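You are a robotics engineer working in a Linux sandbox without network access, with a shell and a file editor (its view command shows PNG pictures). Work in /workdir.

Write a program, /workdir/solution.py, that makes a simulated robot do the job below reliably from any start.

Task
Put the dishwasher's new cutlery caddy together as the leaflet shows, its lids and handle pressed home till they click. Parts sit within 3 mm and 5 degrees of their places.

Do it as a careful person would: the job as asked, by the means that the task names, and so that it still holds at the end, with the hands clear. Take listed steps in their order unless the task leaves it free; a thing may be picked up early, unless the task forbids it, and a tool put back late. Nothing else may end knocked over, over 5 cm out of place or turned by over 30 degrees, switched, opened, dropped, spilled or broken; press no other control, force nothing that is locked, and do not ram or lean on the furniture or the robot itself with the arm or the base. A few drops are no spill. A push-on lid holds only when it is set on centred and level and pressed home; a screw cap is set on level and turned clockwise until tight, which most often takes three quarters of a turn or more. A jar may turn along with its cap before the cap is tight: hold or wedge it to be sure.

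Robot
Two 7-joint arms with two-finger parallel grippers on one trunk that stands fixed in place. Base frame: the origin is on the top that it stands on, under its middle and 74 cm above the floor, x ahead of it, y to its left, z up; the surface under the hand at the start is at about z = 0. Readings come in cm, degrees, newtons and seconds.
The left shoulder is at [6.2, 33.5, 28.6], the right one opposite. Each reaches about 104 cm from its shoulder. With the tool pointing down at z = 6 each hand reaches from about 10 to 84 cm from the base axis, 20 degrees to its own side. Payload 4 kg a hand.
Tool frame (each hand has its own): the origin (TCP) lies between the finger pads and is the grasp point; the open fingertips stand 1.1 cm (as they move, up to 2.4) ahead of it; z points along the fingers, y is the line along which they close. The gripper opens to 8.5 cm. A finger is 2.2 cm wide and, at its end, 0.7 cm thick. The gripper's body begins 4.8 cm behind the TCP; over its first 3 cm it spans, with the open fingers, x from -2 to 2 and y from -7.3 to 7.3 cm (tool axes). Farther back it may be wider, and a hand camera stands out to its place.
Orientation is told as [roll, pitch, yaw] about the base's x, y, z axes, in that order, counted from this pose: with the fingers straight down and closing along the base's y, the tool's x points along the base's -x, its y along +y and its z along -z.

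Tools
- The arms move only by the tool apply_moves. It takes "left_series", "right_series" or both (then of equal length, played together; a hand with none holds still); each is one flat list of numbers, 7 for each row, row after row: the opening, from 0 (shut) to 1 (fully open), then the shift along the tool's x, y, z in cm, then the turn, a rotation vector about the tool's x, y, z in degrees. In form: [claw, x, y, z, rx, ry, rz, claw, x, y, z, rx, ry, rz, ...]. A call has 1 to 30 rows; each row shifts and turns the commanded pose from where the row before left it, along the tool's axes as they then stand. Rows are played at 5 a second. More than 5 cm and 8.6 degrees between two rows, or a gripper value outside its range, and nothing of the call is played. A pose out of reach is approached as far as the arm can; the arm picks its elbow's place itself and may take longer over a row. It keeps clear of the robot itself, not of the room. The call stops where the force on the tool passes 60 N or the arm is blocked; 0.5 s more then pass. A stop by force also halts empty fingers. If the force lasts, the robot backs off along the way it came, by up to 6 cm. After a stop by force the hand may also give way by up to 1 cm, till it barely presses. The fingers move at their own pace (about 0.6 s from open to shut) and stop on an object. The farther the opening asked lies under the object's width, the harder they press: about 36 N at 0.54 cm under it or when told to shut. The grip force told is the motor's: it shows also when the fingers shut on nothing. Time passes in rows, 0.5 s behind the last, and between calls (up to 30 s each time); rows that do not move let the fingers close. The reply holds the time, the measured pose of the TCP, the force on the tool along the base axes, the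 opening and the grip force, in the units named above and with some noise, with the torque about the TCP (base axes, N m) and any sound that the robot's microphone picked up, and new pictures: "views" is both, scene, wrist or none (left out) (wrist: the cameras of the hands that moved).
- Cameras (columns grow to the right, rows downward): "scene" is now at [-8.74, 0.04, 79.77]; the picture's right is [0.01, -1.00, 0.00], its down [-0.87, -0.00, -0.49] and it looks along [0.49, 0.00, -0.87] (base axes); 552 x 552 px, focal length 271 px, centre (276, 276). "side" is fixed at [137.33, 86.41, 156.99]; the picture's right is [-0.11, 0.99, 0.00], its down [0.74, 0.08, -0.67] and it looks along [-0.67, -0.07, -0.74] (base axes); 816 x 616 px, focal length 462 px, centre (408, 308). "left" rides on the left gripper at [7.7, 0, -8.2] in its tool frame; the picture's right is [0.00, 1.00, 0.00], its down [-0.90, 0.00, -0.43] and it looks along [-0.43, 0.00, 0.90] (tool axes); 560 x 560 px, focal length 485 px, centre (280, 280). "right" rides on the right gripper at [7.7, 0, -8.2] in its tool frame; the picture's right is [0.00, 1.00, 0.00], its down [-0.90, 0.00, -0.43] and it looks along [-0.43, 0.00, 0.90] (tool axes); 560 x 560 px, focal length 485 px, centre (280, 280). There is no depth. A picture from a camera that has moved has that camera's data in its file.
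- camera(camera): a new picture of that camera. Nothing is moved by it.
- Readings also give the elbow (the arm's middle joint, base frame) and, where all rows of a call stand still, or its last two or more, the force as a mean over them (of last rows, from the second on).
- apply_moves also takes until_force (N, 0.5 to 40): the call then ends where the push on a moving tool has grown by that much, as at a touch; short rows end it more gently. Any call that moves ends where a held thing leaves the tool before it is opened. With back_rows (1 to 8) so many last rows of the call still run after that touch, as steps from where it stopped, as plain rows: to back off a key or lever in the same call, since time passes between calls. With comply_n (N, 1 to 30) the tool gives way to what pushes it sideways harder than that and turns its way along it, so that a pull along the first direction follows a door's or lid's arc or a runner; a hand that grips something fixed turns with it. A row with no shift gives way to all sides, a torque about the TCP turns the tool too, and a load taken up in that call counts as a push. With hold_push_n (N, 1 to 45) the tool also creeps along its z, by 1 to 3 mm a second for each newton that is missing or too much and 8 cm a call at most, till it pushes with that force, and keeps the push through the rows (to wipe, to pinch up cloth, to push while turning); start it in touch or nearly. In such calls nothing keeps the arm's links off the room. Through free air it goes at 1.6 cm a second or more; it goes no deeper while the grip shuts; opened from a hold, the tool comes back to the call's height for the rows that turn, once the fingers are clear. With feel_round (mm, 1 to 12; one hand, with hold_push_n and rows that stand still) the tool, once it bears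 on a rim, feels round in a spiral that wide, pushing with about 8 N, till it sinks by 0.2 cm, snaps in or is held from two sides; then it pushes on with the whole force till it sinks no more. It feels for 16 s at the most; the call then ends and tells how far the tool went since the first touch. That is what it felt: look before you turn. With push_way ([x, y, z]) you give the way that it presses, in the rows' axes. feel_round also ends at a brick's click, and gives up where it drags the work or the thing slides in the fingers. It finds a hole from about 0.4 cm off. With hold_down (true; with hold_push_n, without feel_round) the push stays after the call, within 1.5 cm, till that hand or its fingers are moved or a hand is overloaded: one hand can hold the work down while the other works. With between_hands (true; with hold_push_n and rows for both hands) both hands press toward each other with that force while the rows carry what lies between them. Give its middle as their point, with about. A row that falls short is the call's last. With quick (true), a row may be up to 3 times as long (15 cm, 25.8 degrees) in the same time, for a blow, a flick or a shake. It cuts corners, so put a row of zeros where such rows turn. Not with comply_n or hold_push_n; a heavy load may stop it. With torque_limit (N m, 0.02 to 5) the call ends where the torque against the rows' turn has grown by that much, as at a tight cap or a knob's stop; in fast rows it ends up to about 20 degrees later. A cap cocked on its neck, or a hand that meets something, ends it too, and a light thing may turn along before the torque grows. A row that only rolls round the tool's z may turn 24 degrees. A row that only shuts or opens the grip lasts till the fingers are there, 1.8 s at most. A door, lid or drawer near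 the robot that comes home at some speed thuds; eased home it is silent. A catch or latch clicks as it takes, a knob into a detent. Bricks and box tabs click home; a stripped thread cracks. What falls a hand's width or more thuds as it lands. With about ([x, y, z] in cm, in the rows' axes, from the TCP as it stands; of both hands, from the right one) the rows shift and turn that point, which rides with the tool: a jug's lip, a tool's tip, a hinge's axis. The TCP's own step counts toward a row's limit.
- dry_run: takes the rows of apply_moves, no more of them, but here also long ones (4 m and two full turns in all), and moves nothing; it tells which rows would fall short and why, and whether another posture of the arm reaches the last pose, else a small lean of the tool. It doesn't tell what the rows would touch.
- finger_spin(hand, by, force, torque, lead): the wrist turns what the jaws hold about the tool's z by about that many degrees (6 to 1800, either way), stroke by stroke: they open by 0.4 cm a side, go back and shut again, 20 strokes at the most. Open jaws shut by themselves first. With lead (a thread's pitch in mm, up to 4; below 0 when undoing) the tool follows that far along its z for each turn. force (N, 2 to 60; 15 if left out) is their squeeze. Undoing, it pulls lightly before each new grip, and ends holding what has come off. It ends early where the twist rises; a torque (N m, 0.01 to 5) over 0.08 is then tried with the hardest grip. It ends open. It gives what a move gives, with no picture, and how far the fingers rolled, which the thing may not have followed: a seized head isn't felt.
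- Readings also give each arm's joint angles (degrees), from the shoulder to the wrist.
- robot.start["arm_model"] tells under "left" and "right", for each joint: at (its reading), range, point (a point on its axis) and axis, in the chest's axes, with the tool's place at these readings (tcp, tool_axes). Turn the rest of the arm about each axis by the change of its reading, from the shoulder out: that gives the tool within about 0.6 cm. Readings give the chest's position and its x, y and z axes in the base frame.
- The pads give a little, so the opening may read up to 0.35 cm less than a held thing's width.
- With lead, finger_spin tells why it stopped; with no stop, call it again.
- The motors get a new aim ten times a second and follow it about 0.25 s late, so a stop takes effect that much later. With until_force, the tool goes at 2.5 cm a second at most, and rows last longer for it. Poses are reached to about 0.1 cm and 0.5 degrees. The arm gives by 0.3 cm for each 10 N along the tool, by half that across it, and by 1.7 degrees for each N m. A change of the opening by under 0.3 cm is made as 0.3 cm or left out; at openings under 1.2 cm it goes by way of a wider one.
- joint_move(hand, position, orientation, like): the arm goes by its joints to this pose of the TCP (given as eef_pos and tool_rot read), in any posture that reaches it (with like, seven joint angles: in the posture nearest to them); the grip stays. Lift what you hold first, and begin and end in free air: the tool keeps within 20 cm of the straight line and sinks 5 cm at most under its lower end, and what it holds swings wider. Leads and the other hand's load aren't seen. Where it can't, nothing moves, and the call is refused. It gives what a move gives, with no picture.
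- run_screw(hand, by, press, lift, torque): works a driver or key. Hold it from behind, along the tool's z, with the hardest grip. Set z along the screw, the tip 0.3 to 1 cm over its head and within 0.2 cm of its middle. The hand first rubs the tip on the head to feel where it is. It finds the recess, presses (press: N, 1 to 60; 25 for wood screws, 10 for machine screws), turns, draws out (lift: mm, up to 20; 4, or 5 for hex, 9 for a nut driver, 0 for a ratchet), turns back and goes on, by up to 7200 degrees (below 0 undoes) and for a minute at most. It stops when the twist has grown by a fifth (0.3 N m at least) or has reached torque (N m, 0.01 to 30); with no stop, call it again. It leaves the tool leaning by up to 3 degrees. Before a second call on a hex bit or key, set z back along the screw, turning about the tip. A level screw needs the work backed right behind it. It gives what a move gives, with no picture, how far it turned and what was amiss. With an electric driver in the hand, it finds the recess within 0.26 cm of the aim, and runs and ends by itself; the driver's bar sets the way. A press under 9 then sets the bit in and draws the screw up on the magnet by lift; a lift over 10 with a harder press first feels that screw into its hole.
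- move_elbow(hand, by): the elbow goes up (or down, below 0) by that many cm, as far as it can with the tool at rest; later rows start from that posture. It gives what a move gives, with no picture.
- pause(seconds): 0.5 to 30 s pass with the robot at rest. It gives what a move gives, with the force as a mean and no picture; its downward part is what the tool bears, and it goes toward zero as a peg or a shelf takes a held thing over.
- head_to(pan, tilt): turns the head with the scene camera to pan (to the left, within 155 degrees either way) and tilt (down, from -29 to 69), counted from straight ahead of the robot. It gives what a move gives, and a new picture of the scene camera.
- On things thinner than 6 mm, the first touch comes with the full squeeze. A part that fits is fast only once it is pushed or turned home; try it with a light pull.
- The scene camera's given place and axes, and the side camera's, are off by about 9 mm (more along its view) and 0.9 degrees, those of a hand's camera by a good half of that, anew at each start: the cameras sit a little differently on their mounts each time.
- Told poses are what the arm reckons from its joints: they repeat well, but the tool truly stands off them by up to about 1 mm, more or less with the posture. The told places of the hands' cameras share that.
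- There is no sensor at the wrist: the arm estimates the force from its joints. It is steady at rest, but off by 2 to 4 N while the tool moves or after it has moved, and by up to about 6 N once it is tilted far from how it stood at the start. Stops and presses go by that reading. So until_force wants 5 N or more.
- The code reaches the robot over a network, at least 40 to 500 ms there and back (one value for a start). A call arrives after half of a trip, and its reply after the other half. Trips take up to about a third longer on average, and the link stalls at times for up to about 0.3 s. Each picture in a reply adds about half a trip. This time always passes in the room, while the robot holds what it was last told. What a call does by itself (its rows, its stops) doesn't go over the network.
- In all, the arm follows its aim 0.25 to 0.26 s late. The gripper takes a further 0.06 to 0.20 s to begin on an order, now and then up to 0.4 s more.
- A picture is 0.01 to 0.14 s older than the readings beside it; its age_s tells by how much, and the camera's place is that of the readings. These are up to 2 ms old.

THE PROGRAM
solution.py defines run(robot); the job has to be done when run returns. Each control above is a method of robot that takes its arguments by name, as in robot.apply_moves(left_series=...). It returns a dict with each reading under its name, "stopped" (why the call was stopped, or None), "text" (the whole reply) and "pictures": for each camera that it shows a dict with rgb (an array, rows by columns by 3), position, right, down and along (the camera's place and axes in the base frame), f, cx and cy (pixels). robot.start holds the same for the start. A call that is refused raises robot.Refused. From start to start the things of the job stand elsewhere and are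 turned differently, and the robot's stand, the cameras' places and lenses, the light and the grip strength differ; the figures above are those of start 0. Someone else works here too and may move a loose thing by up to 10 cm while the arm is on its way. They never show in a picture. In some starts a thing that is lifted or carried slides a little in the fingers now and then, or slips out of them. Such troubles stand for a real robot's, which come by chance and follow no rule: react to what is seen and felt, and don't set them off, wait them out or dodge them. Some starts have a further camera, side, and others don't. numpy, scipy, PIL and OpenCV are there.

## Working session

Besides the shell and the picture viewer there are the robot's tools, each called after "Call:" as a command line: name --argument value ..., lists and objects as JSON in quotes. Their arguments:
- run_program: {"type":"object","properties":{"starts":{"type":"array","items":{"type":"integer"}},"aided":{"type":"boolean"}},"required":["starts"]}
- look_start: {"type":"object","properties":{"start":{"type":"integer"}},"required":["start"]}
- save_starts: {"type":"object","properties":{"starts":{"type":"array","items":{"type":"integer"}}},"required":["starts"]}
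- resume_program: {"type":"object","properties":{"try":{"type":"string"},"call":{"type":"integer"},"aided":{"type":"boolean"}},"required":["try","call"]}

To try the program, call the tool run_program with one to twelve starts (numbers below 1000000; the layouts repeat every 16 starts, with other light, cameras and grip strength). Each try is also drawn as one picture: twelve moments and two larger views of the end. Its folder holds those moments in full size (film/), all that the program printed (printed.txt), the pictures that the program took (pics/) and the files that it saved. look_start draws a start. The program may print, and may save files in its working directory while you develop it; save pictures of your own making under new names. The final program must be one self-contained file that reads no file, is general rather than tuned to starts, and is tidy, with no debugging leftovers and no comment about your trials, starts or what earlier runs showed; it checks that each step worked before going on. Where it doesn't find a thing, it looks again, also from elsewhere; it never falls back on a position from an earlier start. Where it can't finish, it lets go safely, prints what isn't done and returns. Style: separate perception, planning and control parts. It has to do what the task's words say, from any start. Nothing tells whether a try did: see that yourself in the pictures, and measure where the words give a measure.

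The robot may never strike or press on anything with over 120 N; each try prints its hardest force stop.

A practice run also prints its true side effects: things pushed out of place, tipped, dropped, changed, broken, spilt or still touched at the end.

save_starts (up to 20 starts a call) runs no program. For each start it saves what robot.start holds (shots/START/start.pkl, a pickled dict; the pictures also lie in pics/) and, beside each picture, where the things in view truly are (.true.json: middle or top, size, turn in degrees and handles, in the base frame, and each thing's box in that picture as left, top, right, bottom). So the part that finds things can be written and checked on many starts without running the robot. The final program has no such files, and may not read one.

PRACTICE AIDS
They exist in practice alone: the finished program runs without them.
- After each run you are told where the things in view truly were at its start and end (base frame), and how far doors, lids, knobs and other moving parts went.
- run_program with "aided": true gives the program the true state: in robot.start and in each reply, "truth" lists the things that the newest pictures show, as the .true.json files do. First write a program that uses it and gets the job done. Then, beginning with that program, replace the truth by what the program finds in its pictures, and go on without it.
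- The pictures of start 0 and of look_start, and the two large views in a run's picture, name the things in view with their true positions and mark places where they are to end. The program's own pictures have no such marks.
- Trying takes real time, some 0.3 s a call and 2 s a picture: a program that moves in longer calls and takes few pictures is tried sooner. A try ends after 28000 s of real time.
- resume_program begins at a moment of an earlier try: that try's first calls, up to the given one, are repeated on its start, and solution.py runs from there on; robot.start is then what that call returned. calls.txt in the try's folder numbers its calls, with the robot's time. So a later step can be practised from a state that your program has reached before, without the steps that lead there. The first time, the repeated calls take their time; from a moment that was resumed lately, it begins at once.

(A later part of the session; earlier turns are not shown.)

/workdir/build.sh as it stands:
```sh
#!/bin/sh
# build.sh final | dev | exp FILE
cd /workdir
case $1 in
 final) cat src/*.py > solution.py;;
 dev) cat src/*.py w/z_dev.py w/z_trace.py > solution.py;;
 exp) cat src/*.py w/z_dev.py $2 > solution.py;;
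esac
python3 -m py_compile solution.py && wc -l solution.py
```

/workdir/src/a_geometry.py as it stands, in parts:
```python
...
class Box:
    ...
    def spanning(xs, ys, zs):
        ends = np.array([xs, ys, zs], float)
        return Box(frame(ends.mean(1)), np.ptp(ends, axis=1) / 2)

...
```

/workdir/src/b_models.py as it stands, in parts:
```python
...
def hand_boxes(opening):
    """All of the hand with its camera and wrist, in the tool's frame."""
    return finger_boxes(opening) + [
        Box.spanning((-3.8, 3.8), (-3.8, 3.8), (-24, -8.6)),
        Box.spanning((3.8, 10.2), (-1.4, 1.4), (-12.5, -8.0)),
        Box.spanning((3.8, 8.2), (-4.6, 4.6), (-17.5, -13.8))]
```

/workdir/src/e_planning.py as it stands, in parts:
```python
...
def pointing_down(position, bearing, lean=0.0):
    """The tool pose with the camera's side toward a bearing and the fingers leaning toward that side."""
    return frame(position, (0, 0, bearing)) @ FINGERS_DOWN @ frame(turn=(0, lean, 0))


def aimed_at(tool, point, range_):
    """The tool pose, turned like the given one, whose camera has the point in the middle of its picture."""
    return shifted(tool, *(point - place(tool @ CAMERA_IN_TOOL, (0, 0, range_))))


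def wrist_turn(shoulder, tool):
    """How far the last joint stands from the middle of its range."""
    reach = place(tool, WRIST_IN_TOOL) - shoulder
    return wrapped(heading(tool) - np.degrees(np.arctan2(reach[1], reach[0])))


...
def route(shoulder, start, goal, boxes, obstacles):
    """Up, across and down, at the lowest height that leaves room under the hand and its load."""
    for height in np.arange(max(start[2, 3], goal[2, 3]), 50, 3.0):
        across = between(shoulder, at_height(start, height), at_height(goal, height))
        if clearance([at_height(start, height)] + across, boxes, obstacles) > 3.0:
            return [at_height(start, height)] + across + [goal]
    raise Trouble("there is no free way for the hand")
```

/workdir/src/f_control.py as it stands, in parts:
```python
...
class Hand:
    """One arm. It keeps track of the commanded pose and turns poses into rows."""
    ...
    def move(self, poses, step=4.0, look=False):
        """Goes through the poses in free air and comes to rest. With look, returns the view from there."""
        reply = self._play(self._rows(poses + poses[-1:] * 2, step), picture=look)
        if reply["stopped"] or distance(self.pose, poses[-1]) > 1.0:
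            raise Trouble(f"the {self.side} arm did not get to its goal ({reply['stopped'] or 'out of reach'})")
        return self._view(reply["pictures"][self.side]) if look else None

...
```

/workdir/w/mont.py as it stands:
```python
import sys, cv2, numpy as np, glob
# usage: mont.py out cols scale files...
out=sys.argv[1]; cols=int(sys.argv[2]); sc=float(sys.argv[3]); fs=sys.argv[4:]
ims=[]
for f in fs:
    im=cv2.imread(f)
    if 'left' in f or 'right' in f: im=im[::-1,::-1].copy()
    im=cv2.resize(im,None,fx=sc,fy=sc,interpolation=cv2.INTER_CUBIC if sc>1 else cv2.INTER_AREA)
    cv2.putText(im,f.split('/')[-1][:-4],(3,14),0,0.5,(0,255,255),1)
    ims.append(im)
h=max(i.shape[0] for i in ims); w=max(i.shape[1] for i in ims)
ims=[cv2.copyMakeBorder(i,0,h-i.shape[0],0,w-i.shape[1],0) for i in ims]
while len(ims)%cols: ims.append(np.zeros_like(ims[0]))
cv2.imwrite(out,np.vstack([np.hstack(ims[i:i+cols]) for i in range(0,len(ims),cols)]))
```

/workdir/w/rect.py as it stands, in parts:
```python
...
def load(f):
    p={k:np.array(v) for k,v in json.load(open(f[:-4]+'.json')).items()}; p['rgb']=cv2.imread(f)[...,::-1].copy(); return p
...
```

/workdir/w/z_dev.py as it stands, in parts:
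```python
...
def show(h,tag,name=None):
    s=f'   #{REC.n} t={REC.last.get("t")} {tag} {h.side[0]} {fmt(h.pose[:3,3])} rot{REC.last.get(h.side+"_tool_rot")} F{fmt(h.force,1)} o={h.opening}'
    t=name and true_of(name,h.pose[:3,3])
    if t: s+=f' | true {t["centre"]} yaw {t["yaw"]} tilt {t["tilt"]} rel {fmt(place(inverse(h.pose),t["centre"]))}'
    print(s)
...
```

```bash
cd /workdir; ls runs/009_start3/pics runs/009_start3; python3 w/mont.py w/a.png 3 0.85 runs/009_start3/pics/00[2-8]_*t.png; python3 -c "
import pickle
for n,k,r in pickle.load(open('runs/009_start3/log.pkl','rb')): print(n,r.get('left_elbow'),r.get('right_elbow'),r.get('left_joint angles'),r.get('right_joint angles'))"
```

```text
runs/009_start3:
calls.txt
film
film.png
log.pkl
pics
printed.txt
solution.py

runs/009_start3/pics:
000_left.json
000_left.png
000_right.json
000_right.png
000_scene.json
000_scene.png
000_side.json
000_side.png
002_left.json
002_left.png
004_left.json
004_left.png
005_left.json
005_left.png
009_right.json
009_right.png
010_right.json
010_right.png
012_right.json
012_right.png
015_scene.json
015_scene.png
start [21.29, 28.3, 67.49] [17.51, -50.32, 65.2] [19.0, 22.6, -20.3, 75.2, 7.8, 83.5, 141.2] [120.9, -30.4, 74.3, 99.1, 29.2, 89.8, 131.1]
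apply_moves [21.29, 28.3, 67.49] [4.2, -47.0, 68.21] [19.0, 22.6, -20.3, 75.2, 7.8, 83.5, 141.2] [77.5, -20.4, 94.8, 95.0, 20.6, 83.7, 75.2]
apply_moves [7.21, 34.29, 70.6] [4.2, -47.0, 68.21] [-28.6, 2.0, 14.0, 101.8, -15.5, 97.0, 143.8] [77.5, -20.4, 94.8, 95.0, 20.6, 83.7, 75.2]
apply_moves [-15.81, 10.0, 56.19] [4.1, -47.0, 68.21] [-47.7, -48.5, -34.2, 118.1, -44.0, 86.0, 45.7] [77.5, -20.5, 94.8, 95.0, 20.7, 83.7, 75.3]
apply_moves [-2.1, 11.6, 63.91] [4.2, -47.01, 68.2] [-72.1, -32.0, -88.1, 92.0, -56.9, 83.0, 76.2] [77.5, -20.4, 94.8, 95.0, 20.7, 83.7, 75.2]
apply_moves [7.4, 40.0, 70.11] [4.1, -47.01, 68.19] [-72.9, 10.3, -40.9, 91.7, 6.8, 80.8, 91.4] [77.5, -20.4, 94.8, 95.0, 20.7, 83.7, 75.2]
apply_moves [7.4, 40.0, 70.11] [-1.51, -56.09, 63.0] [-72.9, 10.3, -40.9, 91.7, 6.8, 80.8, 91.4] [69.7, -36.0, 72.0, 102.9, 8.6, 93.5, 97.6]
apply_moves [7.4, 40.0, 70.11] [-16.6, -27.71, 63.7] [-72.9, 10.3, -40.9, 91.7, 6.8, 80.8, 91.4] [-14.7, -33.0, -35.5, 118.5, -25.2, 64.7, 15.5]
apply_moves [7.4, 40.0, 70.11] [18.88, -32.4, 68.59] [-72.9, 10.3, -40.9, 91.7, 6.8, 80.8, 91.4] [6.6, 18.6, -63.1, 92.3, 7.3, 55.4, 22.0]
apply_moves [7.4, 40.0, 70.11] [9.0, -37.1, 70.39] [-72.9, 10.3, -40.9, 91.7, 6.8, 80.8, 91.4] [-47.2, 7.0, -11.0, 93.0, 1.4, 80.1, 96.2]
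camera None None None None
```

View /workdir/w/a.png

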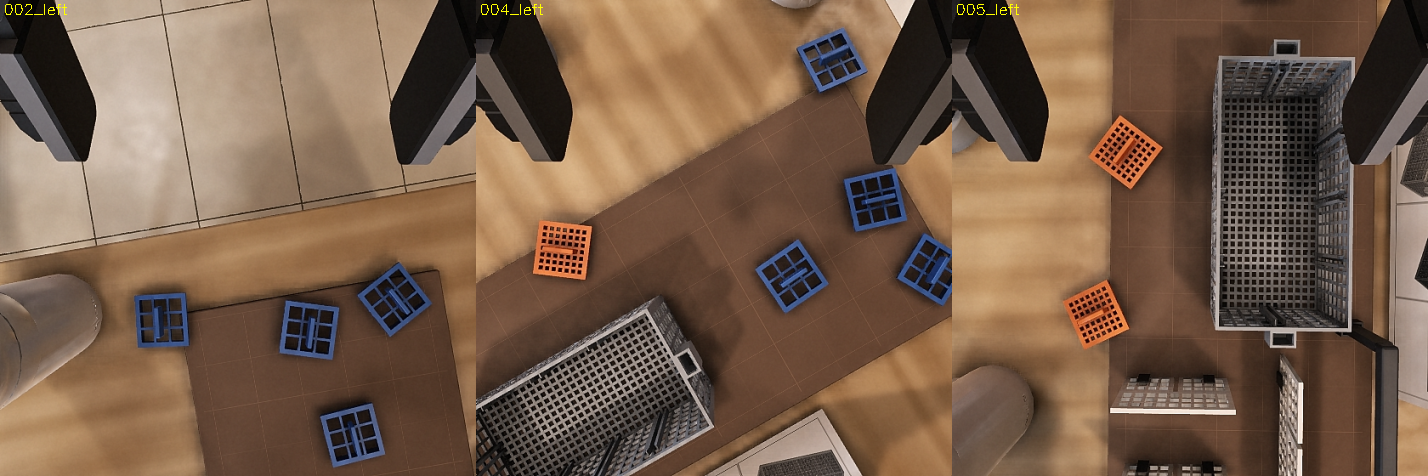

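View /workdir/runs/009_start3/film.png

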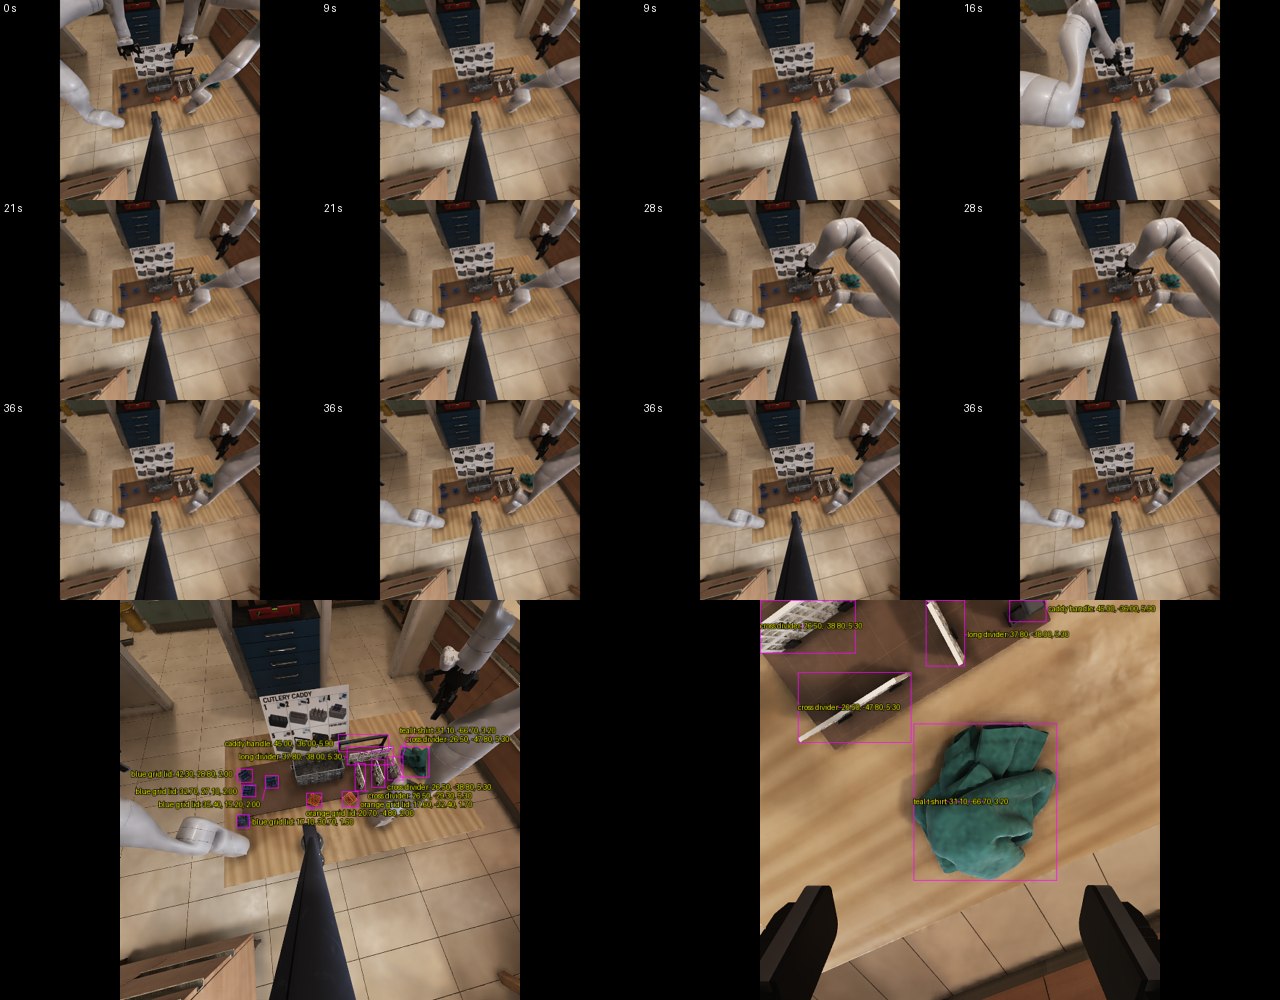

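```bash
cd /workdir; cat > w/e1.py <<'E'
def experiment(robot):
    H={s:Hand(robot,s) for s in ('left','right')}
    def go(h,T,look=False): return h.move(route(h.shoulder,h.aim,T,hand_boxes(8.5),[Box.spanning((0,48),(-70,70),(-1,15)),Box.spanning((48,80),(-70,70),(-1,24))]),look=look)
    def park(h):
        s=np.sign(h.shoulder[1]); go(h,pointing_down(h.shoulder*[1,1,0]+[32,22*s,32],-60*s))
    def viewpoint(h,p,rng,turn,lean):
        az=np.degrees(np.arctan2(*(p-h.shoulder)[1::-1])); return aimed_at(pointing_down((0,0,0),az+turn,lean),p,rng)
    S=np.array([t for t in robot.start['truth'] if 'shell' in t['name']][0]['centre']); S[2]=10.3
    park(H['right'])
    for side in ('left','right'):
        h=H[side]; s=1 if side=='left' else -1
        for c in ((29,34*s),(27,10*s)):
            go(h,viewpoint(h,np.array([*c,0.]),47,-135*s,25.5),True); show(h,'survey'); print(robot.last[side+'_joint angles'],wrist_turn(h.shoulder,h.pose))
        for turn,lean in ((-135,25),(-65,5),(0,-8),(65,5),(135,25)):
            go(h,viewpoint(h,S,31,turn*s,lean),True); show(h,'cal'); print(robot.last[side+'_joint angles'],wrist_turn(h.shoulder,h.pose))
        park(h)
E
./build.sh exp w/e1.py
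```

```text
673 solution.py
```

Call:
run_program --starts '[0,2,3,4,5,6,8,9,11,13,14,15]' --aided true

```text
start 0: the program ran to its end; ended at 63 s after 17 calls; force stops 0; side effects: none; picture: runs/010_start0/film.png
truly, at the start (base frame, cm): long divider middle [37.8, -28.0, 5.3], turned -90.0 degrees; cross divider middle [26.5, -28.8, 5.3], turned -90.0 degrees; cross divider middle [26.5, -19.3, 5.3], turned -90.0 degrees; cross divider middle [26.5, -37.8, 5.3], turned -90.0 degrees; blue grid lid middle [31.2, 39.0, 2.0], turned -116.0 degrees; blue grid lid middle [22.2, 38.3, 2.0], turned 87.0 degrees; blue grid lid middle [41.0, 34.5, 2.0], turned -90.0 degrees; blue grid lid middle [35.3, 25.0, 2.0], turned 65.0 degrees; orange grid lid middle [20.4, 9.7, 2.0], turned -73.0 degrees; orange grid lid middle [22.3, -10.5, 2.0], turned 41.0 degrees; caddy handle middle [45.0, -26.0, 5.9], turned -90.0 degrees; caddy leaflet middle [59.5, 0.0, 13.3], turned -90.0 degrees; cutlery caddy shell middle [36.0, 0.0, 5.6], turned -90.0 degrees; brown parts board middle [33.5, 0.0, 1.5], turned -90.0 degrees
truly, at the end (base frame, cm): long divider middle [37.8, -28.0, 5.3], turned -90.0 degrees; cross divider middle [26.5, -28.8, 5.3], turned -90.0 degrees; cross divider middle [26.5, -19.3, 5.3], turned -90.0 degrees; cross divider middle [26.5, -37.8, 5.3], turned -90.0 degrees; blue grid lid middle [31.2, 39.0, 2.0], turned -116.0 degrees; blue grid lid middle [22.2, 38.3, 2.0], turned 87.0 degrees; blue grid lid middle [41.0, 34.5, 2.0], turned -90.0 degrees; blue grid lid middle [35.3, 25.0, 2.0], turned 65.0 degrees; orange grid lid middle [20.4, 9.7, 2.0], turned -73.0 degrees; orange grid lid middle [22.3, -10.5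, 2.0], turned 41.0 degrees; caddy handle middle [45.0, -26.0, 5.9], turned -90.0 degrees; teal t-shirt middle [31.1, -56.7, 3.2], its own corners (two of the hem, then the upper outer ends) [[31.5, -64.6, 0.1], [30.7, -57.4, 0.1], [40.9, -51.8, 0.1], [23.4, -62.2, 0.1]], the middle of its top edge [33.3, -48.3, 0.5], 21% lying open
   #2 t=8.0 survey l [31.32 36.51 36.27] rot[0.0, 25.6, 46.3] F[0.0 -1.1 1.2] o=8.53
[-12.9, 8.2, 9.6, 93.0, -11.6, 102.5, 156.2] -153.9321980954758
   #3 t=10.8 survey l [30.39 9.80 36.30] rot[0.0, 25.6, -3.6] F[0.8 0.5 0.4] o=8.53
[21.0, 19.9, -16.7, 78.4, -8.7, 103.8, 145.3] -150.45608794224881
   #4 t=13.2 cal l [39.21 -0.17 30.64] rot[0.1, 24.9, -3.5] F[0.3 0.2 0.2] o=8.53
[29.6, 39.3, -14.8, 56.6, -6.3, 104.7, 140.2] -146.6500174986271
   #5 t=17.0 cal l [34.46 -3.58 30.51] rot[0.0, 5.1, 66.6] F[-0.8 -0.9 -0.8] o=8.53
[48.7, 20.0, -0.2, 82.5, -4.7, 75.4, 65.6] -63.781515410533615
   #6 t=20.4 cal l [41.52 -6.22 29.11] rot[0.0, -8.1, 131.6] F[0.5 -0.5 0.0] o=8.53
[54.7, 38.1, 15.2, 56.1, -8.4, 94.9, 6.3] -0.06406287319151716
   #7 t=23.9 cal l [39.75 1.15 30.55] rot[0.2, 5.2, -163.4] F[0.5 -1.3 -0.4] o=8.53
[67.8, 21.1, 31.7, 83.4, -7.0, 75.4, -53.1] 63.5642349689698
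   #8 t=27.7 cal l [35.85 -3.23 30.66] rot[0.0, 25.0, -93.2] F[0.9 1.5 0.0] o=8.53
[80.1, 42.6, 47.8, 58.7, -9.9, 104.6, -125.0] 146.6323871495706
   #10 t=37.6 survey r [31.36 -36.41 36.27] rot[-0.1, 25.3, -46.1] F[0.4 -0.6 -0.9] o=8.53
[-34.1, 9.0, -15.9, 92.3, -9.3, 101.5, 151.7] 153.58336384843415
   #11 t=40.5 survey r [30.48 -9.76 36.27] rot[-0.1, 25.6, 3.3] F[2.0 -0.9 -1.4] o=8.53
[7.1, 23.4, -39.0, 77.7, -2.7, 103.0, 136.9] 150.25536811760406
   #12 t=42.9 cal r [39.24 0.19 30.60] rot[-0.1, 25.0, 3.2] F[1.8 -2.2 -0.4] o=8.53
[20.8, 42.7, -36.2, 56.0, 5.0, 104.5, 131.1] 146.49311891473212
   #13 t=46.7 cal r [34.54 3.64 30.46] rot[0.1, 5.0, -66.7] F[1.6 0.0 -2.8] o=8.53
[34.2, 21.8, -21.9, 81.7, 3.8, 75.3, 58.0] 63.726763531893624
   #14 t=50.1 cal r [41.59 6.33 29.09] rot[0.2, -8.1, -131.7] F[1.0 -1.2 0.4] o=8.53
[45.5, 38.4, -5.2, 55.1, 3.2, 94.7, -1.5] -0.0715644742313657
   #15 t=53.5 cal r [39.84 -1.08 30.49] rot[0.0, 5.0, 163.4] F[-0.6 0.6 -1.2] o=8.53
[52.0, 20.1, 8.5, 82.4, 1.5, 75.2, -61.1] -63.377501275602555
   #16 t=57.3 cal r [35.86 3.22 30.54] rot[0.0, 25.3, 93.3] F[2.1 -0.3 -1.7] o=8.53
[70.1, 39.1, 23.4, 57.9, 3.0, 104.1, -135.6] -146.5094633277838
calls 17 real 53 cpu 1

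start 2: the program crashed; ended at 43 s after 12 calls; force stops 0; side effects: none; picture: runs/010_start2/film.png
truly, at the start (base frame, cm): long divider middle [37.8, -23.0, 5.3], turned -90.0 degrees; cross divider middle [26.5, -23.8, 5.3], turned -90.0 degrees; cross divider middle [26.5, -14.3, 5.3], turned -90.0 degrees; cross divider middle [26.5, -32.8, 5.3], turned -90.0 degrees; blue grid lid middle [33.0, 30.3, 2.0], turned 113.0 degrees; blue grid lid middle [16.8, 42.6, 1.6], turned 98.0 degrees; blue grid lid middle [41.0, 39.5, 2.0], turned -90.0 degrees; blue grid lid middle [31.7, 43.9, 2.0], turned -12.0 degrees; orange grid lid middle [22.7, 7.5, 2.0], turned -90.0 degrees; orange grid lid middle [17.1, -7.1, 1.7], turned 143.0 degrees; caddy handle middle [45.0, -21.0, 5.9], turned -90.0 degrees; caddy leaflet middle [60.4, 6.2, 13.3], turned -90.0 degrees; cutlery caddy shell middle [36.0, 5.0, 5.6], turned -90.0 degrees; brown parts board middle [33.5, 5.0, 1.5], turned -90.0 degrees
truly, at the end (base frame, cm): long divider middle [37.8, -23.0, 5.3], turned -90.0 degrees; cross divider middle [26.5, -23.8, 5.3], turned -90.0 degrees; cross divider middle [26.5, -14.3, 5.3], turned -90.0 degrees; cross divider middle [26.5, -32.8, 5.3], turned -90.0 degrees; blue grid lid middle [33.0, 30.3, 2.0], turned 113.0 degrees; blue grid lid middle [16.8, 42.6, 1.6], turned 98.0 degrees; blue grid lid middle [41.0, 39.5, 2.0], turned -90.0 degrees; blue grid lid middle [31.7, 43.9, 2.0], turned -12.0 degrees; orange grid lid middle [22.7, 7.5, 2.0], turned -90.0 degrees; orange grid lid middle [17.1, -7.1, 1.7], turned 143.0 degrees; caddy handle middle [45.0, -21.0, 5.9], turned -90.0 degrees; cutlery caddy shell middle [36.0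, 5.0, 5.6], turned -90.0 degrees; caddy leaflet middle [60.4, 6.2, 13.3], turned -90.0 degrees; brown parts board middle [33.5, 5.0, 1.5], turned -90.0 degrees
-150.25732617034532
   #4 t=13.2 cal l [39.28 5.08 30.68] rot[0.1, 25.0, 1.6] F[-2.3 0.5 2.0] o=8.51
[12.8, 37.5, -35.8, 65.4, 2.7, 100.4, 132.6] -147.23944309360238
   #5 t=17.0 cal l [34.74 1.23 30.51] rot[-0.1, 4.9, 71.7] F[-0.7 1.5 1.4] o=8.51
[27.4, 17.0, -23.2, 88.5, 2.6, 73.3, 58.1] -63.20458610785613
   #6 t=20.5 cal l [42.10 -0.71 29.13] rot[0.0, -7.8, 136.5] F[-2.0 0.5 0.4] o=8.51
[39.0, 32.6, -7.5, 65.5, 3.8, 89.9, -2.4] -0.12337893613445772
   #7 t=23.9 cal l [39.65 6.42 30.48] rot[0.1, 4.9, -158.6] F[-0.1 -0.4 0.1] o=8.51
[45.2, 15.2, 5.2, 89.3, 3.0, 73.1, -62.4] 63.226416272347905
   #8 t=27.8 cal l [36.09 1.78 30.58] rot[0.0, 25.0, -88.4] F[-2.0 0.2 1.1] o=8.51
[65.8, 33.2, 19.3, 67.5, 5.7, 100.0, -139.1] 147.29065155857495
   #10 t=38.1 survey r [31.34 -36.44 36.21] rot[0.1, 25.7, -46.2] F[0.6 -1.8 1.0] o=8.51
[-28.7, 8.7, -9.0, 92.5, -10.2, 101.8, 153.2] 153.9123320176153
   #11 t=40.9 survey r [30.39 -9.79 36.23] rot[0.1, 25.3, 3.1] F[-0.3 -1.8 0.7] o=8.51
[10.2, 21.8, -33.4, 78.4, -4.5, 102.5, 139.2] 150.08968282037364
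   !! 12 42.9 None {'right hand out of reach, approached as far as the arm can': 'row 6 (row 6: joint 6 at its end (1 is at the shoulder); short by 1.7 cm and 0.0 degrees)'}
calls 12 real 38 cpu 1
Traceback (most recent call last):
  File "solution.py", line 656, in run
    try: (experiment if 'experiment' in globals() else _run)(REC)
         ~~~~~~~~~~~~~~~~~~~~~~~~~~~~~~~~~~~~~~~~~~~~~~~~~~~^^^^^
  File "solution.py", line 672, in experiment
    go(h,viewpoint(h,S,31,turn*s,lean),True); show(h,'cal'); print(robot.last[side+'_joint angles'],wrist_turn(h.shoulder,h.pose))
    ~~^^^^^^^^^^^^^^^^^^^^^^^^^^^^^^^^^^^^^^
  File "solution.py", line 660, in go
    def go(h,T,look=False): return h.move(route(h.shoulder,h.aim,T,hand_boxes(8.5),[Box.spanning((0,48),(-70,70),(-1,15)),Box.spanning((48,80),(-70,70),(-1,24))]),look=look)
                                   ~~~~~~^^^^^^^^^^^^^^^^^^^^^^^^^^^^^^^^^^^^^^^^^^^^^^^^^^^^^^^^^^^^^^^^^^^^^^^^^^^^^^^^^^^^^^^^^^^^^^^^^^^^^^^^^^^^^^^^^^^^^^^^^^^^^^^^^^^^
  File "solution.py", line 580, in move
    raise Trouble(f"the {self.side} arm did not get to its goal ({reply['stopped'] or 'out of reach'})")
<run_path>.Trouble: the right arm did not get to its goal (out of reach)

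start 3: the program crashed; ended at 13 s after 4 calls; force stops 0; side effects: none; picture: runs/010_start3/film.png
truly, at the start (base frame, cm): long divider middle [37.8, -38.0, 5.3], turned -90.0 degrees; cross divider middle [26.5, -38.8, 5.3], turned -90.0 degrees; cross divider middle [26.5, -29.3, 5.3], turned -90.0 degrees; cross divider middle [26.5, -47.8, 5.3], turned -90.0 degrees; blue grid lid middle [32.7, 27.1, 2.0], turned -17.0 degrees; blue grid lid middle [17.1, 30.7, 1.6], turned -5.0 degrees; blue grid lid middle [42.3, 28.8, 2.0], turned 29.0 degrees; blue grid lid middle [35.4, 15.2, 2.0], turned -175.0 degrees; orange grid lid middle [20.7, -4.8, 2.0], turned 143.0 degrees; orange grid lid middle [17.6, -22.4, 1.7], turned 116.0 degrees; caddy handle middle [45.0, -36.0, 5.9], turned -90.0 degrees; caddy leaflet middle [59.5, -10.0, 13.3], turned -90.0 degrees; cutlery caddy shell middle [36.0, -10.0, 5.6], turned -90.0 degrees; brown parts board middle [33.5, -10.0, 1.5], turned -90.0 degrees
truly, at the end (base frame, cm): long divider middle [37.8, -38.0, 5.3], turned -90.0 degrees; cross divider middle [26.5, -38.8, 5.3], turned -90.0 degrees; cross divider middle [26.5, -29.3, 5.3], turned -90.0 degrees; cross divider middle [26.5, -47.8, 5.3], turned -90.0 degrees; blue grid lid middle [32.7, 27.1, 2.0], turned -17.0 degrees; blue grid lid middle [17.1, 30.7, 1.6], turned -5.0 degrees; blue grid lid middle [42.3, 28.8, 2.0], turned 29.0 degrees; blue grid lid middle [35.4, 15.2, 2.0], turned -175.0 degrees; orange grid lid middle [20.7, -4.8, 2.0], turned 143.0 degrees; orange grid lid middle [17.6, -22.4, 1.7], turned 116.0 degrees; caddy handle middle [45.0, -36.0, 5.9], turned -90.0 degrees; teal t-shirt middle [31.1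, -66.7, 3.2], its own corners (two of the hem, then the upper outer ends) [[31.5, -74.6, 0.1], [30.7, -67.4, 0.1], [40.9, -61.8, 0.1], [23.4, -72.2, 0.1]], the middle of its top edge [33.3, -58.3, 0.5], 21% lying open; cutlery caddy shell middle [36.0, -10.0, 5.6], turned -90.0 degrees; caddy leaflet middle [59.5, -10.0, 13.3], turned -90.0 degrees; brown parts board middle [33.5, -10.0, 1.5], turned -90.0 degrees
   #2 t=8.2 survey l [31.37 36.41 36.33] rot[0.2, 25.4, 46.2] F[1.6 0.6 -0.5] o=8.52
[-21.1, 8.4, -0.4, 92.5, -10.7, 102.2, 154.3] -153.6026353631991
   #3 t=11.2 survey l [30.35 9.76 36.33] rot[-0.1, 25.7, -3.6] F[0.6 2.7 1.2] o=8.52
[16.5, 20.6, -23.4, 78.2, -7.2, 103.5, 143.1] -150.45154518763854
   !! 4 13.3 None {'left hand out of reach, approached as far as the arm can': 'row 6 (row 6: joint 6 at its end (1 is at the shoulder); short by 2.2 cm and 1.0 degrees)'}
calls 4 real 13 cpu 1
Traceback (most recent call last):
  File "solution.py", line 656, in run
    try: (experiment if 'experiment' in globals() else _run)(REC)
         ~~~~~~~~~~~~~~~~~~~~~~~~~~~~~~~~~~~~~~~~~~~~~~~~~~~^^^^^
  File "solution.py", line 672, in experiment
    go(h,viewpoint(h,S,31,turn*s,lean),True); show(h,'cal'); print(robot.last[side+'_joint angles'],wrist_turn(h.shoulder,h.pose))
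    ~~^^^^^^^^^^^^^^^^^^^^^^^^^^^^^^^^^^^^^^
  File "solution.py", line 660, in go
    def go(h,T,look=False): return h.move(route(h.shoulder,h.aim,T,hand_boxes(8.5),[Box.spanning((0,48),(-70,70),(-1,15)),Box.spanning((48,80),(-70,70),(-1,24))]),look=look)
                                   ~~~~~~^^^^^^^^^^^^^^^^^^^^^^^^^^^^^^^^^^^^^^^^^^^^^^^^^^^^^^^^^^^^^^^^^^^^^^^^^^^^^^^^^^^^^^^^^^^^^^^^^^^^^^^^^^^^^^^^^^^^^^^^^^^^^^^^^^^^
  File "solution.py", line 580, in move
    raise Trouble(f"the {self.side} arm did not get to its goal ({reply['stopped'] or 'out of reach'})")
<run_path>.Trouble: the left arm did not get to its goal (out of reach)

start 4: the program ran to its end; ended at 63 s after 17 calls; force stops 0; side effects: none; picture: runs/010_start4/film.png
truly, at the start (base frame, cm): long divider middle [32.8, -28.0, 5.3], turned -90.0 degrees; cross divider middle [21.5, -28.8, 5.3], turned -90.0 degrees; cross divider middle [21.5, -19.3, 5.3], turned -90.0 degrees; cross divider middle [21.5, -37.8, 5.3], turned -90.0 degrees; blue grid lid middle [27.7, 40.5, 2.0], turned -156.0 degrees; blue grid lid middle [15.8, 41.8, 1.7], turned -148.0 degrees; blue grid lid middle [35.4, 31.9, 2.0], turned 7.0 degrees; blue grid lid middle [36.0, 24.0, 2.0], turned -90.0 degrees; orange grid lid middle [17.4, 5.4, 2.0], turned -88.0 degrees; orange grid lid middle [8.1, -17.0, 1.2], turned 14.0 degrees; caddy handle middle [40.0, -26.0, 5.9], turned -90.0 degrees; caddy leaflet middle [54.5, 0.0, 13.3], turned -90.0 degrees; cutlery caddy shell middle [31.0, 0.0, 5.6], turned -90.0 degrees; brown parts board middle [28.5, 0.0, 1.5], turned -90.0 degrees
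truly, at the end (base frame, cm): long divider middle [32.8, -28.0, 5.3], turned -90.0 degrees; cross divider middle [21.5, -28.8, 5.3], turned -90.0 degrees; cross divider middle [21.5, -19.3, 5.3], turned -90.0 degrees; cross divider middle [21.5, -37.8, 5.3], turned -90.0 degrees; blue grid lid middle [27.7, 40.5, 2.0], turned -156.0 degrees; blue grid lid middle [15.8, 41.8, 1.7], turned -148.0 degrees; blue grid lid middle [35.4, 31.9, 2.0], turned 7.0 degrees; blue grid lid middle [36.0, 24.0, 2.0], turned -90.0 degrees; orange grid lid middle [17.4, 5.4, 2.0], turned -88.0 degrees; orange grid lid middle [8.1, -17.0, 1.2], turned 14.0 degrees; caddy handle middle [40.0, -26.0, 5.9], turned -90.0 degrees; teal t-shirt middle [26.1, -56.7, 3.2], its own corners (two of the hem, then the upper outer ends) [[26.5, -64.6, 0.1], [25.7, -57.4, 0.1], [35.9, -51.8, 0.1], [18.4, -62.2, 0.1]], the middle of its top edge [28.3, -48.3, 0.5], 21% lying open
   #2 t=8.2 survey l [31.27 36.42 36.27] rot[-0.2, 25.3, 46.1] F[1.2 -1.4 0.0] o=8.52
[-28.8, 8.4, -9.2, 92.7, -10.1, 101.6, 153.2] -153.8773590029777
   #3 t=11.0 survey l [30.37 9.77 36.27] rot[-0.1, 25.5, -3.2] F[0.0 -0.6 0.0] o=8.52
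[10.2, 22.0, -33.5, 78.2, -4.5, 102.8, 139.1] -150.22878074911603
   #4 t=13.2 cal l [34.22 -0.47 30.61] rot[0.0, 25.1, -8.3] F[1.0 1.3 -0.9] o=8.52
[23.8, 37.6, -34.0, 64.7, 2.0, 100.7, 133.3] -147.25508477687163
   #5 t=17.1 cal l [29.08 -3.45 30.46] rot[-0.1, 5.1, 61.7] F[2.5 0.4 -1.4] o=8.52
[38.3, 17.2, -21.6, 88.1, 2.0, 73.2, 58.8] -63.483309872682256
   #6 t=20.5 cal l [36.00 -6.72 29.11] rot[0.0, -7.9, 126.7] F[0.7 1.4 -1.1] o=8.52
[50.6, 33.1, -4.2, 64.5, 2.2, 90.4, -1.2] -0.0009452005458570056
   #7 t=23.9 cal l [34.83 0.76 30.49] rot[0.0, 5.1, -168.2] F[0.7 1.9 -1.6] o=8.52
[57.6, 15.8, 8.4, 88.6, 2.3, 73.4, -61.9] 63.7022967108216
   #8 t=27.7 cal l [30.51 -3.24 30.56] rot[0.2, 25.0, -98.1] F[1.2 1.5 -2.0] o=8.52
[77.1, 33.9, 22.5, 66.7, 4.3, 100.2, -137.9] 147.49421922828896
   #10 t=37.7 survey r [31.38 -36.50 36.27] rot[-0.1, 25.3, -46.0] F[4.4 -0.3 -0.6] o=8.52
[-36.8, 9.3, -19.0, 92.1, -8.9, 101.5, 151.4] 153.75035350224914
   #11 t=40.5 survey r [30.38 -9.82 36.24] rot[-0.2, 25.3, 3.2] F[1.7 -0.2 -1.1] o=8.52
[4.4, 24.2, -43.8, 78.0, -1.0, 102.6, 134.9] 150.0824274541638
   #12 t=42.7 cal r [34.19 0.40 30.56] rot[0.0, 25.1, 8.3] F[3.3 0.8 -1.8] o=8.52
[20.1, 39.5, -42.5, 64.8, 6.4, 100.7, 129.4] 147.32419911022555
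   #13 t=46.6 cal r [29.13 3.41 30.43] rot[-0.1, 4.8, -61.8] F[2.2 -0.3 0.4] o=8.52
[33.2, 18.3, -28.9, 87.7, 4.8, 73.7, 56.2] 63.392018012096855
   #14 t=50.0 cal r [35.96 6.59 29.03] rot[0.2, -7.9, -126.7] F[1.8 0.4 -0.5] o=8.52
[46.5, 33.5, -12.2, 64.7, 6.3, 90.4, -4.2] -0.022762170089691836
   #15 t=53.4 cal r [34.85 -0.84 30.48] rot[0.1, 5.1, 168.4] F[1.1 0.5 -0.2] o=8.52
[51.6, 15.8, 0.6, 88.5, 4.6, 73.5, -64.0] -63.38796463717952
   #16 t=57.2 cal r [30.56 3.16 30.54] rot[-0.1, 25.1, 98.5] F[1.1 1.2 -1.9] o=8.52
[73.3, 33.4, 15.3, 66.7, 7.5, 100.4, -140.4] -147.02461995561046
calls 17 real 54 cpu 1

start 5: the program crashed; ended at 45 s after 12 calls; force stops 0; side effects: none; picture: runs/010_start5/film.png
truly, at the start (base frame, cm): long divider middle [37.8, -23.0, 5.3], turned -90.0 degrees; cross divider middle [26.5, -23.8, 5.3], turned -90.0 degrees; cross divider middle [26.5, -14.3, 5.3], turned -90.0 degrees; cross divider middle [26.5, -32.8, 5.3], turned -90.0 degrees; blue grid lid middle [38.6, 47.2, 1.7], turned 93.0 degrees; blue grid lid middle [26.1, 46.4, 1.9], turned 22.0 degrees; blue grid lid middle [41.0, 39.5, 2.0], turned -90.0 degrees; blue grid lid middle [41.0, 29.0, 2.0], turned -90.0 degrees; orange grid lid middle [22.1, 10.4, 2.0], turned -18.0 degrees; orange grid lid middle [13.1, -11.2, 1.2], turned 111.0 degrees; caddy handle middle [45.0, -21.0, 5.9], turned -90.0 degrees; caddy leaflet middle [59.5, 5.0, 13.3], turned -90.0 degrees; cutlery caddy shell middle [36.0, 5.0, 5.6], turned -90.0 degrees; brown parts board middle [33.5, 5.0, 1.5], turned -90.0 degrees
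truly, at the end (base frame, cm): long divider middle [37.8, -23.0, 5.3], turned -90.0 degrees; cross divider middle [26.5, -23.8, 5.3], turned -90.0 degrees; cross divider middle [26.5, -14.3, 5.3], turned -90.0 degrees; cross divider middle [26.5, -32.8, 5.3], turned -90.0 degrees; blue grid lid middle [38.6, 47.2, 1.7], turned 93.0 degrees; blue grid lid middle [26.1, 46.4, 1.9], turned 22.0 degrees; blue grid lid middle [41.0, 39.5, 2.0], turned -90.0 degrees; blue grid lid middle [41.0, 29.0, 2.0], turned -90.0 degrees; orange grid lid middle [22.1, 10.4, 2.0], turned -18.0 degrees; orange grid lid middle [13.1, -11.2, 1.2], turned 111.0 degrees; caddy handle middle [45.0, -21.0, 5.9], turned -90.0 degrees; cutlery caddy shell middle [36.0, 5.0, 5.6], turned -90.0 degrees; caddy leaflet middle [59.5, 5.0, 13.3], turned -90.0 degrees; brown parts board middle [33.5, 5.0, 1.5], turned -90.0 degrees
 -150.0969317762423
   #4 t=14.0 cal l [39.24 5.10 30.61] rot[0.0, 25.0, 1.2] F[1.4 1.2 1.3] o=8.53
[15.8, 36.2, -29.3, 65.7, -0.3, 100.4, 135.9] -147.52218435219552
   #5 t=18.0 cal l [34.73 1.29 30.47] rot[-0.1, 4.9, 71.4] F[1.2 1.2 -0.6] o=8.53
[31.3, 16.4, -17.6, 88.7, 0.7, 73.2, 60.3] -63.426093800398604
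   #6 t=21.7 cal l [42.03 -0.76 29.08] rot[-0.2, -7.9, 136.3] F[0.0 0.9 0.3] o=8.53
[42.6, 32.4, -1.0, 65.6, 0.8, 89.9, 0.2] -0.000687958769162833
   #7 t=25.3 cal l [39.63 6.44 30.52] rot[-0.1, 5.1, -158.5] F[0.3 1.2 -0.2] o=8.53
[50.3, 15.2, 11.7, 89.4, 1.5, 73.2, -60.9] 63.65376604076724
   #8 t=29.4 cal l [36.04 1.73 30.59] rot[0.0, 25.2, -88.7] F[-0.1 2.1 1.1] o=8.53
[69.4, 33.8, 25.9, 67.6, 3.1, 100.0, -136.3] 147.30049895549968
   #10 t=39.9 survey r [31.33 -36.46 36.32] rot[-0.3, 25.5, -46.2] F[0.7 -2.2 2.0] o=8.53
[-32.7, 9.0, -14.3, 92.1, -9.4, 101.8, 151.9] 153.5322348274243
   #11 t=43.0 survey r [30.45 -9.77 36.35] rot[-0.1, 25.4, 3.3] F[0.4 -0.6 0.4] o=8.53
[7.9, 22.9, -37.7, 77.8, -3.0, 102.9, 137.4] 150.1696462650949
   !! 12 45.1 None {'right hand out of reach, approached as far as the arm can': 'row 6 (row 6: joint 6 at its end (1 is at the shoulder); short by 1.6 cm and 1.0 degrees)'}
calls 12 real 42 cpu 1
Traceback (most recent call last):
  File "solution.py", line 656, in run
    try: (experiment if 'experiment' in globals() else _run)(REC)
         ~~~~~~~~~~~~~~~~~~~~~~~~~~~~~~~~~~~~~~~~~~~~~~~~~~~^^^^^
  File "solution.py", line 672, in experiment
    go(h,viewpoint(h,S,31,turn*s,lean),True); show(h,'cal'); print(robot.last[side+'_joint angles'],wrist_turn(h.shoulder,h.pose))
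    ~~^^^^^^^^^^^^^^^^^^^^^^^^^^^^^^^^^^^^^^
  File "solution.py", line 660, in go
    def go(h,T,look=False): return h.move(route(h.shoulder,h.aim,T,hand_boxes(8.5),[Box.spanning((0,48),(-70,70),(-1,15)),Box.spanning((48,80),(-70,70),(-1,24))]),look=look)
                                   ~~~~~~^^^^^^^^^^^^^^^^^^^^^^^^^^^^^^^^^^^^^^^^^^^^^^^^^^^^^^^^^^^^^^^^^^^^^^^^^^^^^^^^^^^^^^^^^^^^^^^^^^^^^^^^^^^^^^^^^^^^^^^^^^^^^^^^^^^^
  File "solution.py", line 580, in move
    raise Trouble(f"the {self.side} arm did not get to its goal ({reply['stopped'] or 'out of reach'})")
<run_path>.Trouble: the right arm did not get to its goal (out of reach)

start 6: the program crashed; ended at 13 s after 4 calls; force stops 0; side effects: none; picture: runs/010_start6/film.png
truly, at the start (base frame, cm): long divider middle [37.8, -38.0, 5.3], turned -90.0 degrees; cross divider middle [26.5, -38.8, 5.3], turned -90.0 degrees; cross divider middle [26.5, -29.3, 5.3], turned -90.0 degrees; cross divider middle [26.5, -47.8, 5.3], turned -90.0 degrees; blue grid lid middle [39.7, 22.3, 2.0], turned 81.0 degrees; blue grid lid middle [22.7, 31.8, 1.8], turned -45.0 degrees; blue grid lid middle [40.0, 31.6, 1.8], turned 10.0 degrees; blue grid lid middle [37.4, 13.9, 2.0], turned 165.0 degrees; orange grid lid middle [22.6, -0.7, 2.0], turned -144.0 degrees; orange grid lid middle [19.8, -19.8, 2.0], turned 148.0 degrees; caddy handle middle [45.0, -36.0, 5.9], turned -90.0 degrees; cutlery caddy shell middle [36.0, -10.0, 5.6], turned -90.0 degrees; caddy leaflet middle [60.2, -12.4, 13.3], turned -90.0 degrees; brown parts board middle [33.5, -10.0, 1.5], turned -90.0 degrees
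truly, at the end (base frame, cm): long divider middle [37.8, -38.0, 5.3], turned -90.0 degrees; cross divider middle [26.5, -38.8, 5.3], turned -90.0 degrees; cross divider middle [26.5, -29.3, 5.3], turned -90.0 degrees; cross divider middle [26.5, -47.8, 5.3], turned -90.0 degrees; blue grid lid middle [39.7, 22.3, 2.0], turned 81.0 degrees; blue grid lid middle [22.7, 31.8, 1.8], turned -45.0 degrees; blue grid lid middle [40.0, 31.6, 1.8], turned 10.0 degrees; blue grid lid middle [37.4, 13.9, 2.0], turned 165.0 degrees; orange grid lid middle [22.6, -0.7, 2.0], turned -144.0 degrees; orange grid lid middle [19.8, -19.8, 2.0], turned 148.0 degrees; caddy handle middle [45.0, -36.0, 5.9], turned -90.0 degrees; teal t-shirt middle [31.1, -66.7, 3.2], its own corners (two of the hem, then the upper outer ends) [[31.5, -74.6, 0.1], [30.7, -67.4, 0.1], [40.9, -61.8, 0.1], [23.4, -72.2, 0.1]], the middle of its top edge [33.3, -58.3, 0.5], 21% lying open; cutlery caddy shell middle [36.0, -10.0, 5.6], turned -90.0 degrees; brown parts board middle [33.5, -10.0, 1.5], turned -90.0 degrees; caddy leaflet middle [60.2, -12.4, 13.3], turned -90.0 degrees
   #2 t=8.1 survey l [31.31 36.53 36.31] rot[-0.2, 25.4, 46.2] F[-2.2 2.3 1.3] o=8.52
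[-10.6, 8.0, 12.3, 93.1, -11.8, 102.4, 156.7] -154.27342560231378
   #3 t=11.0 survey l [30.38 9.75 36.35] rot[0.1, 25.6, -3.3] F[-0.9 1.8 2.2] o=8.52
[25.3, 19.4, -10.3, 78.4, -10.2, 104.3, 147.0] -150.09375452903816
   !! 4 13.3 None {'left hand out of reach, approached as far as the arm can': 'row 6 (row 6: joint 6 at its end (1 is at the shoulder); short by 2.2 cm and 1.0 degrees)'}
calls 4 real 13 cpu 1
Traceback (most recent call last):
  File "solution.py", line 656, in run
    try: (experiment if 'experiment' in globals() else _run)(REC)
         ~~~~~~~~~~~~~~~~~~~~~~~~~~~~~~~~~~~~~~~~~~~~~~~~~~~^^^^^
  File "solution.py", line 672, in experiment
    go(h,viewpoint(h,S,31,turn*s,lean),True); show(h,'cal'); print(robot.last[side+'_joint angles'],wrist_turn(h.shoulder,h.pose))
    ~~^^^^^^^^^^^^^^^^^^^^^^^^^^^^^^^^^^^^^^
  File "solution.py", line 660, in go
    def go(h,T,look=False): return h.move(route(h.shoulder,h.aim,T,hand_boxes(8.5),[Box.spanning((0,48),(-70,70),(-1,15)),Box.spanning((48,80),(-70,70),(-1,24))]),look=look)
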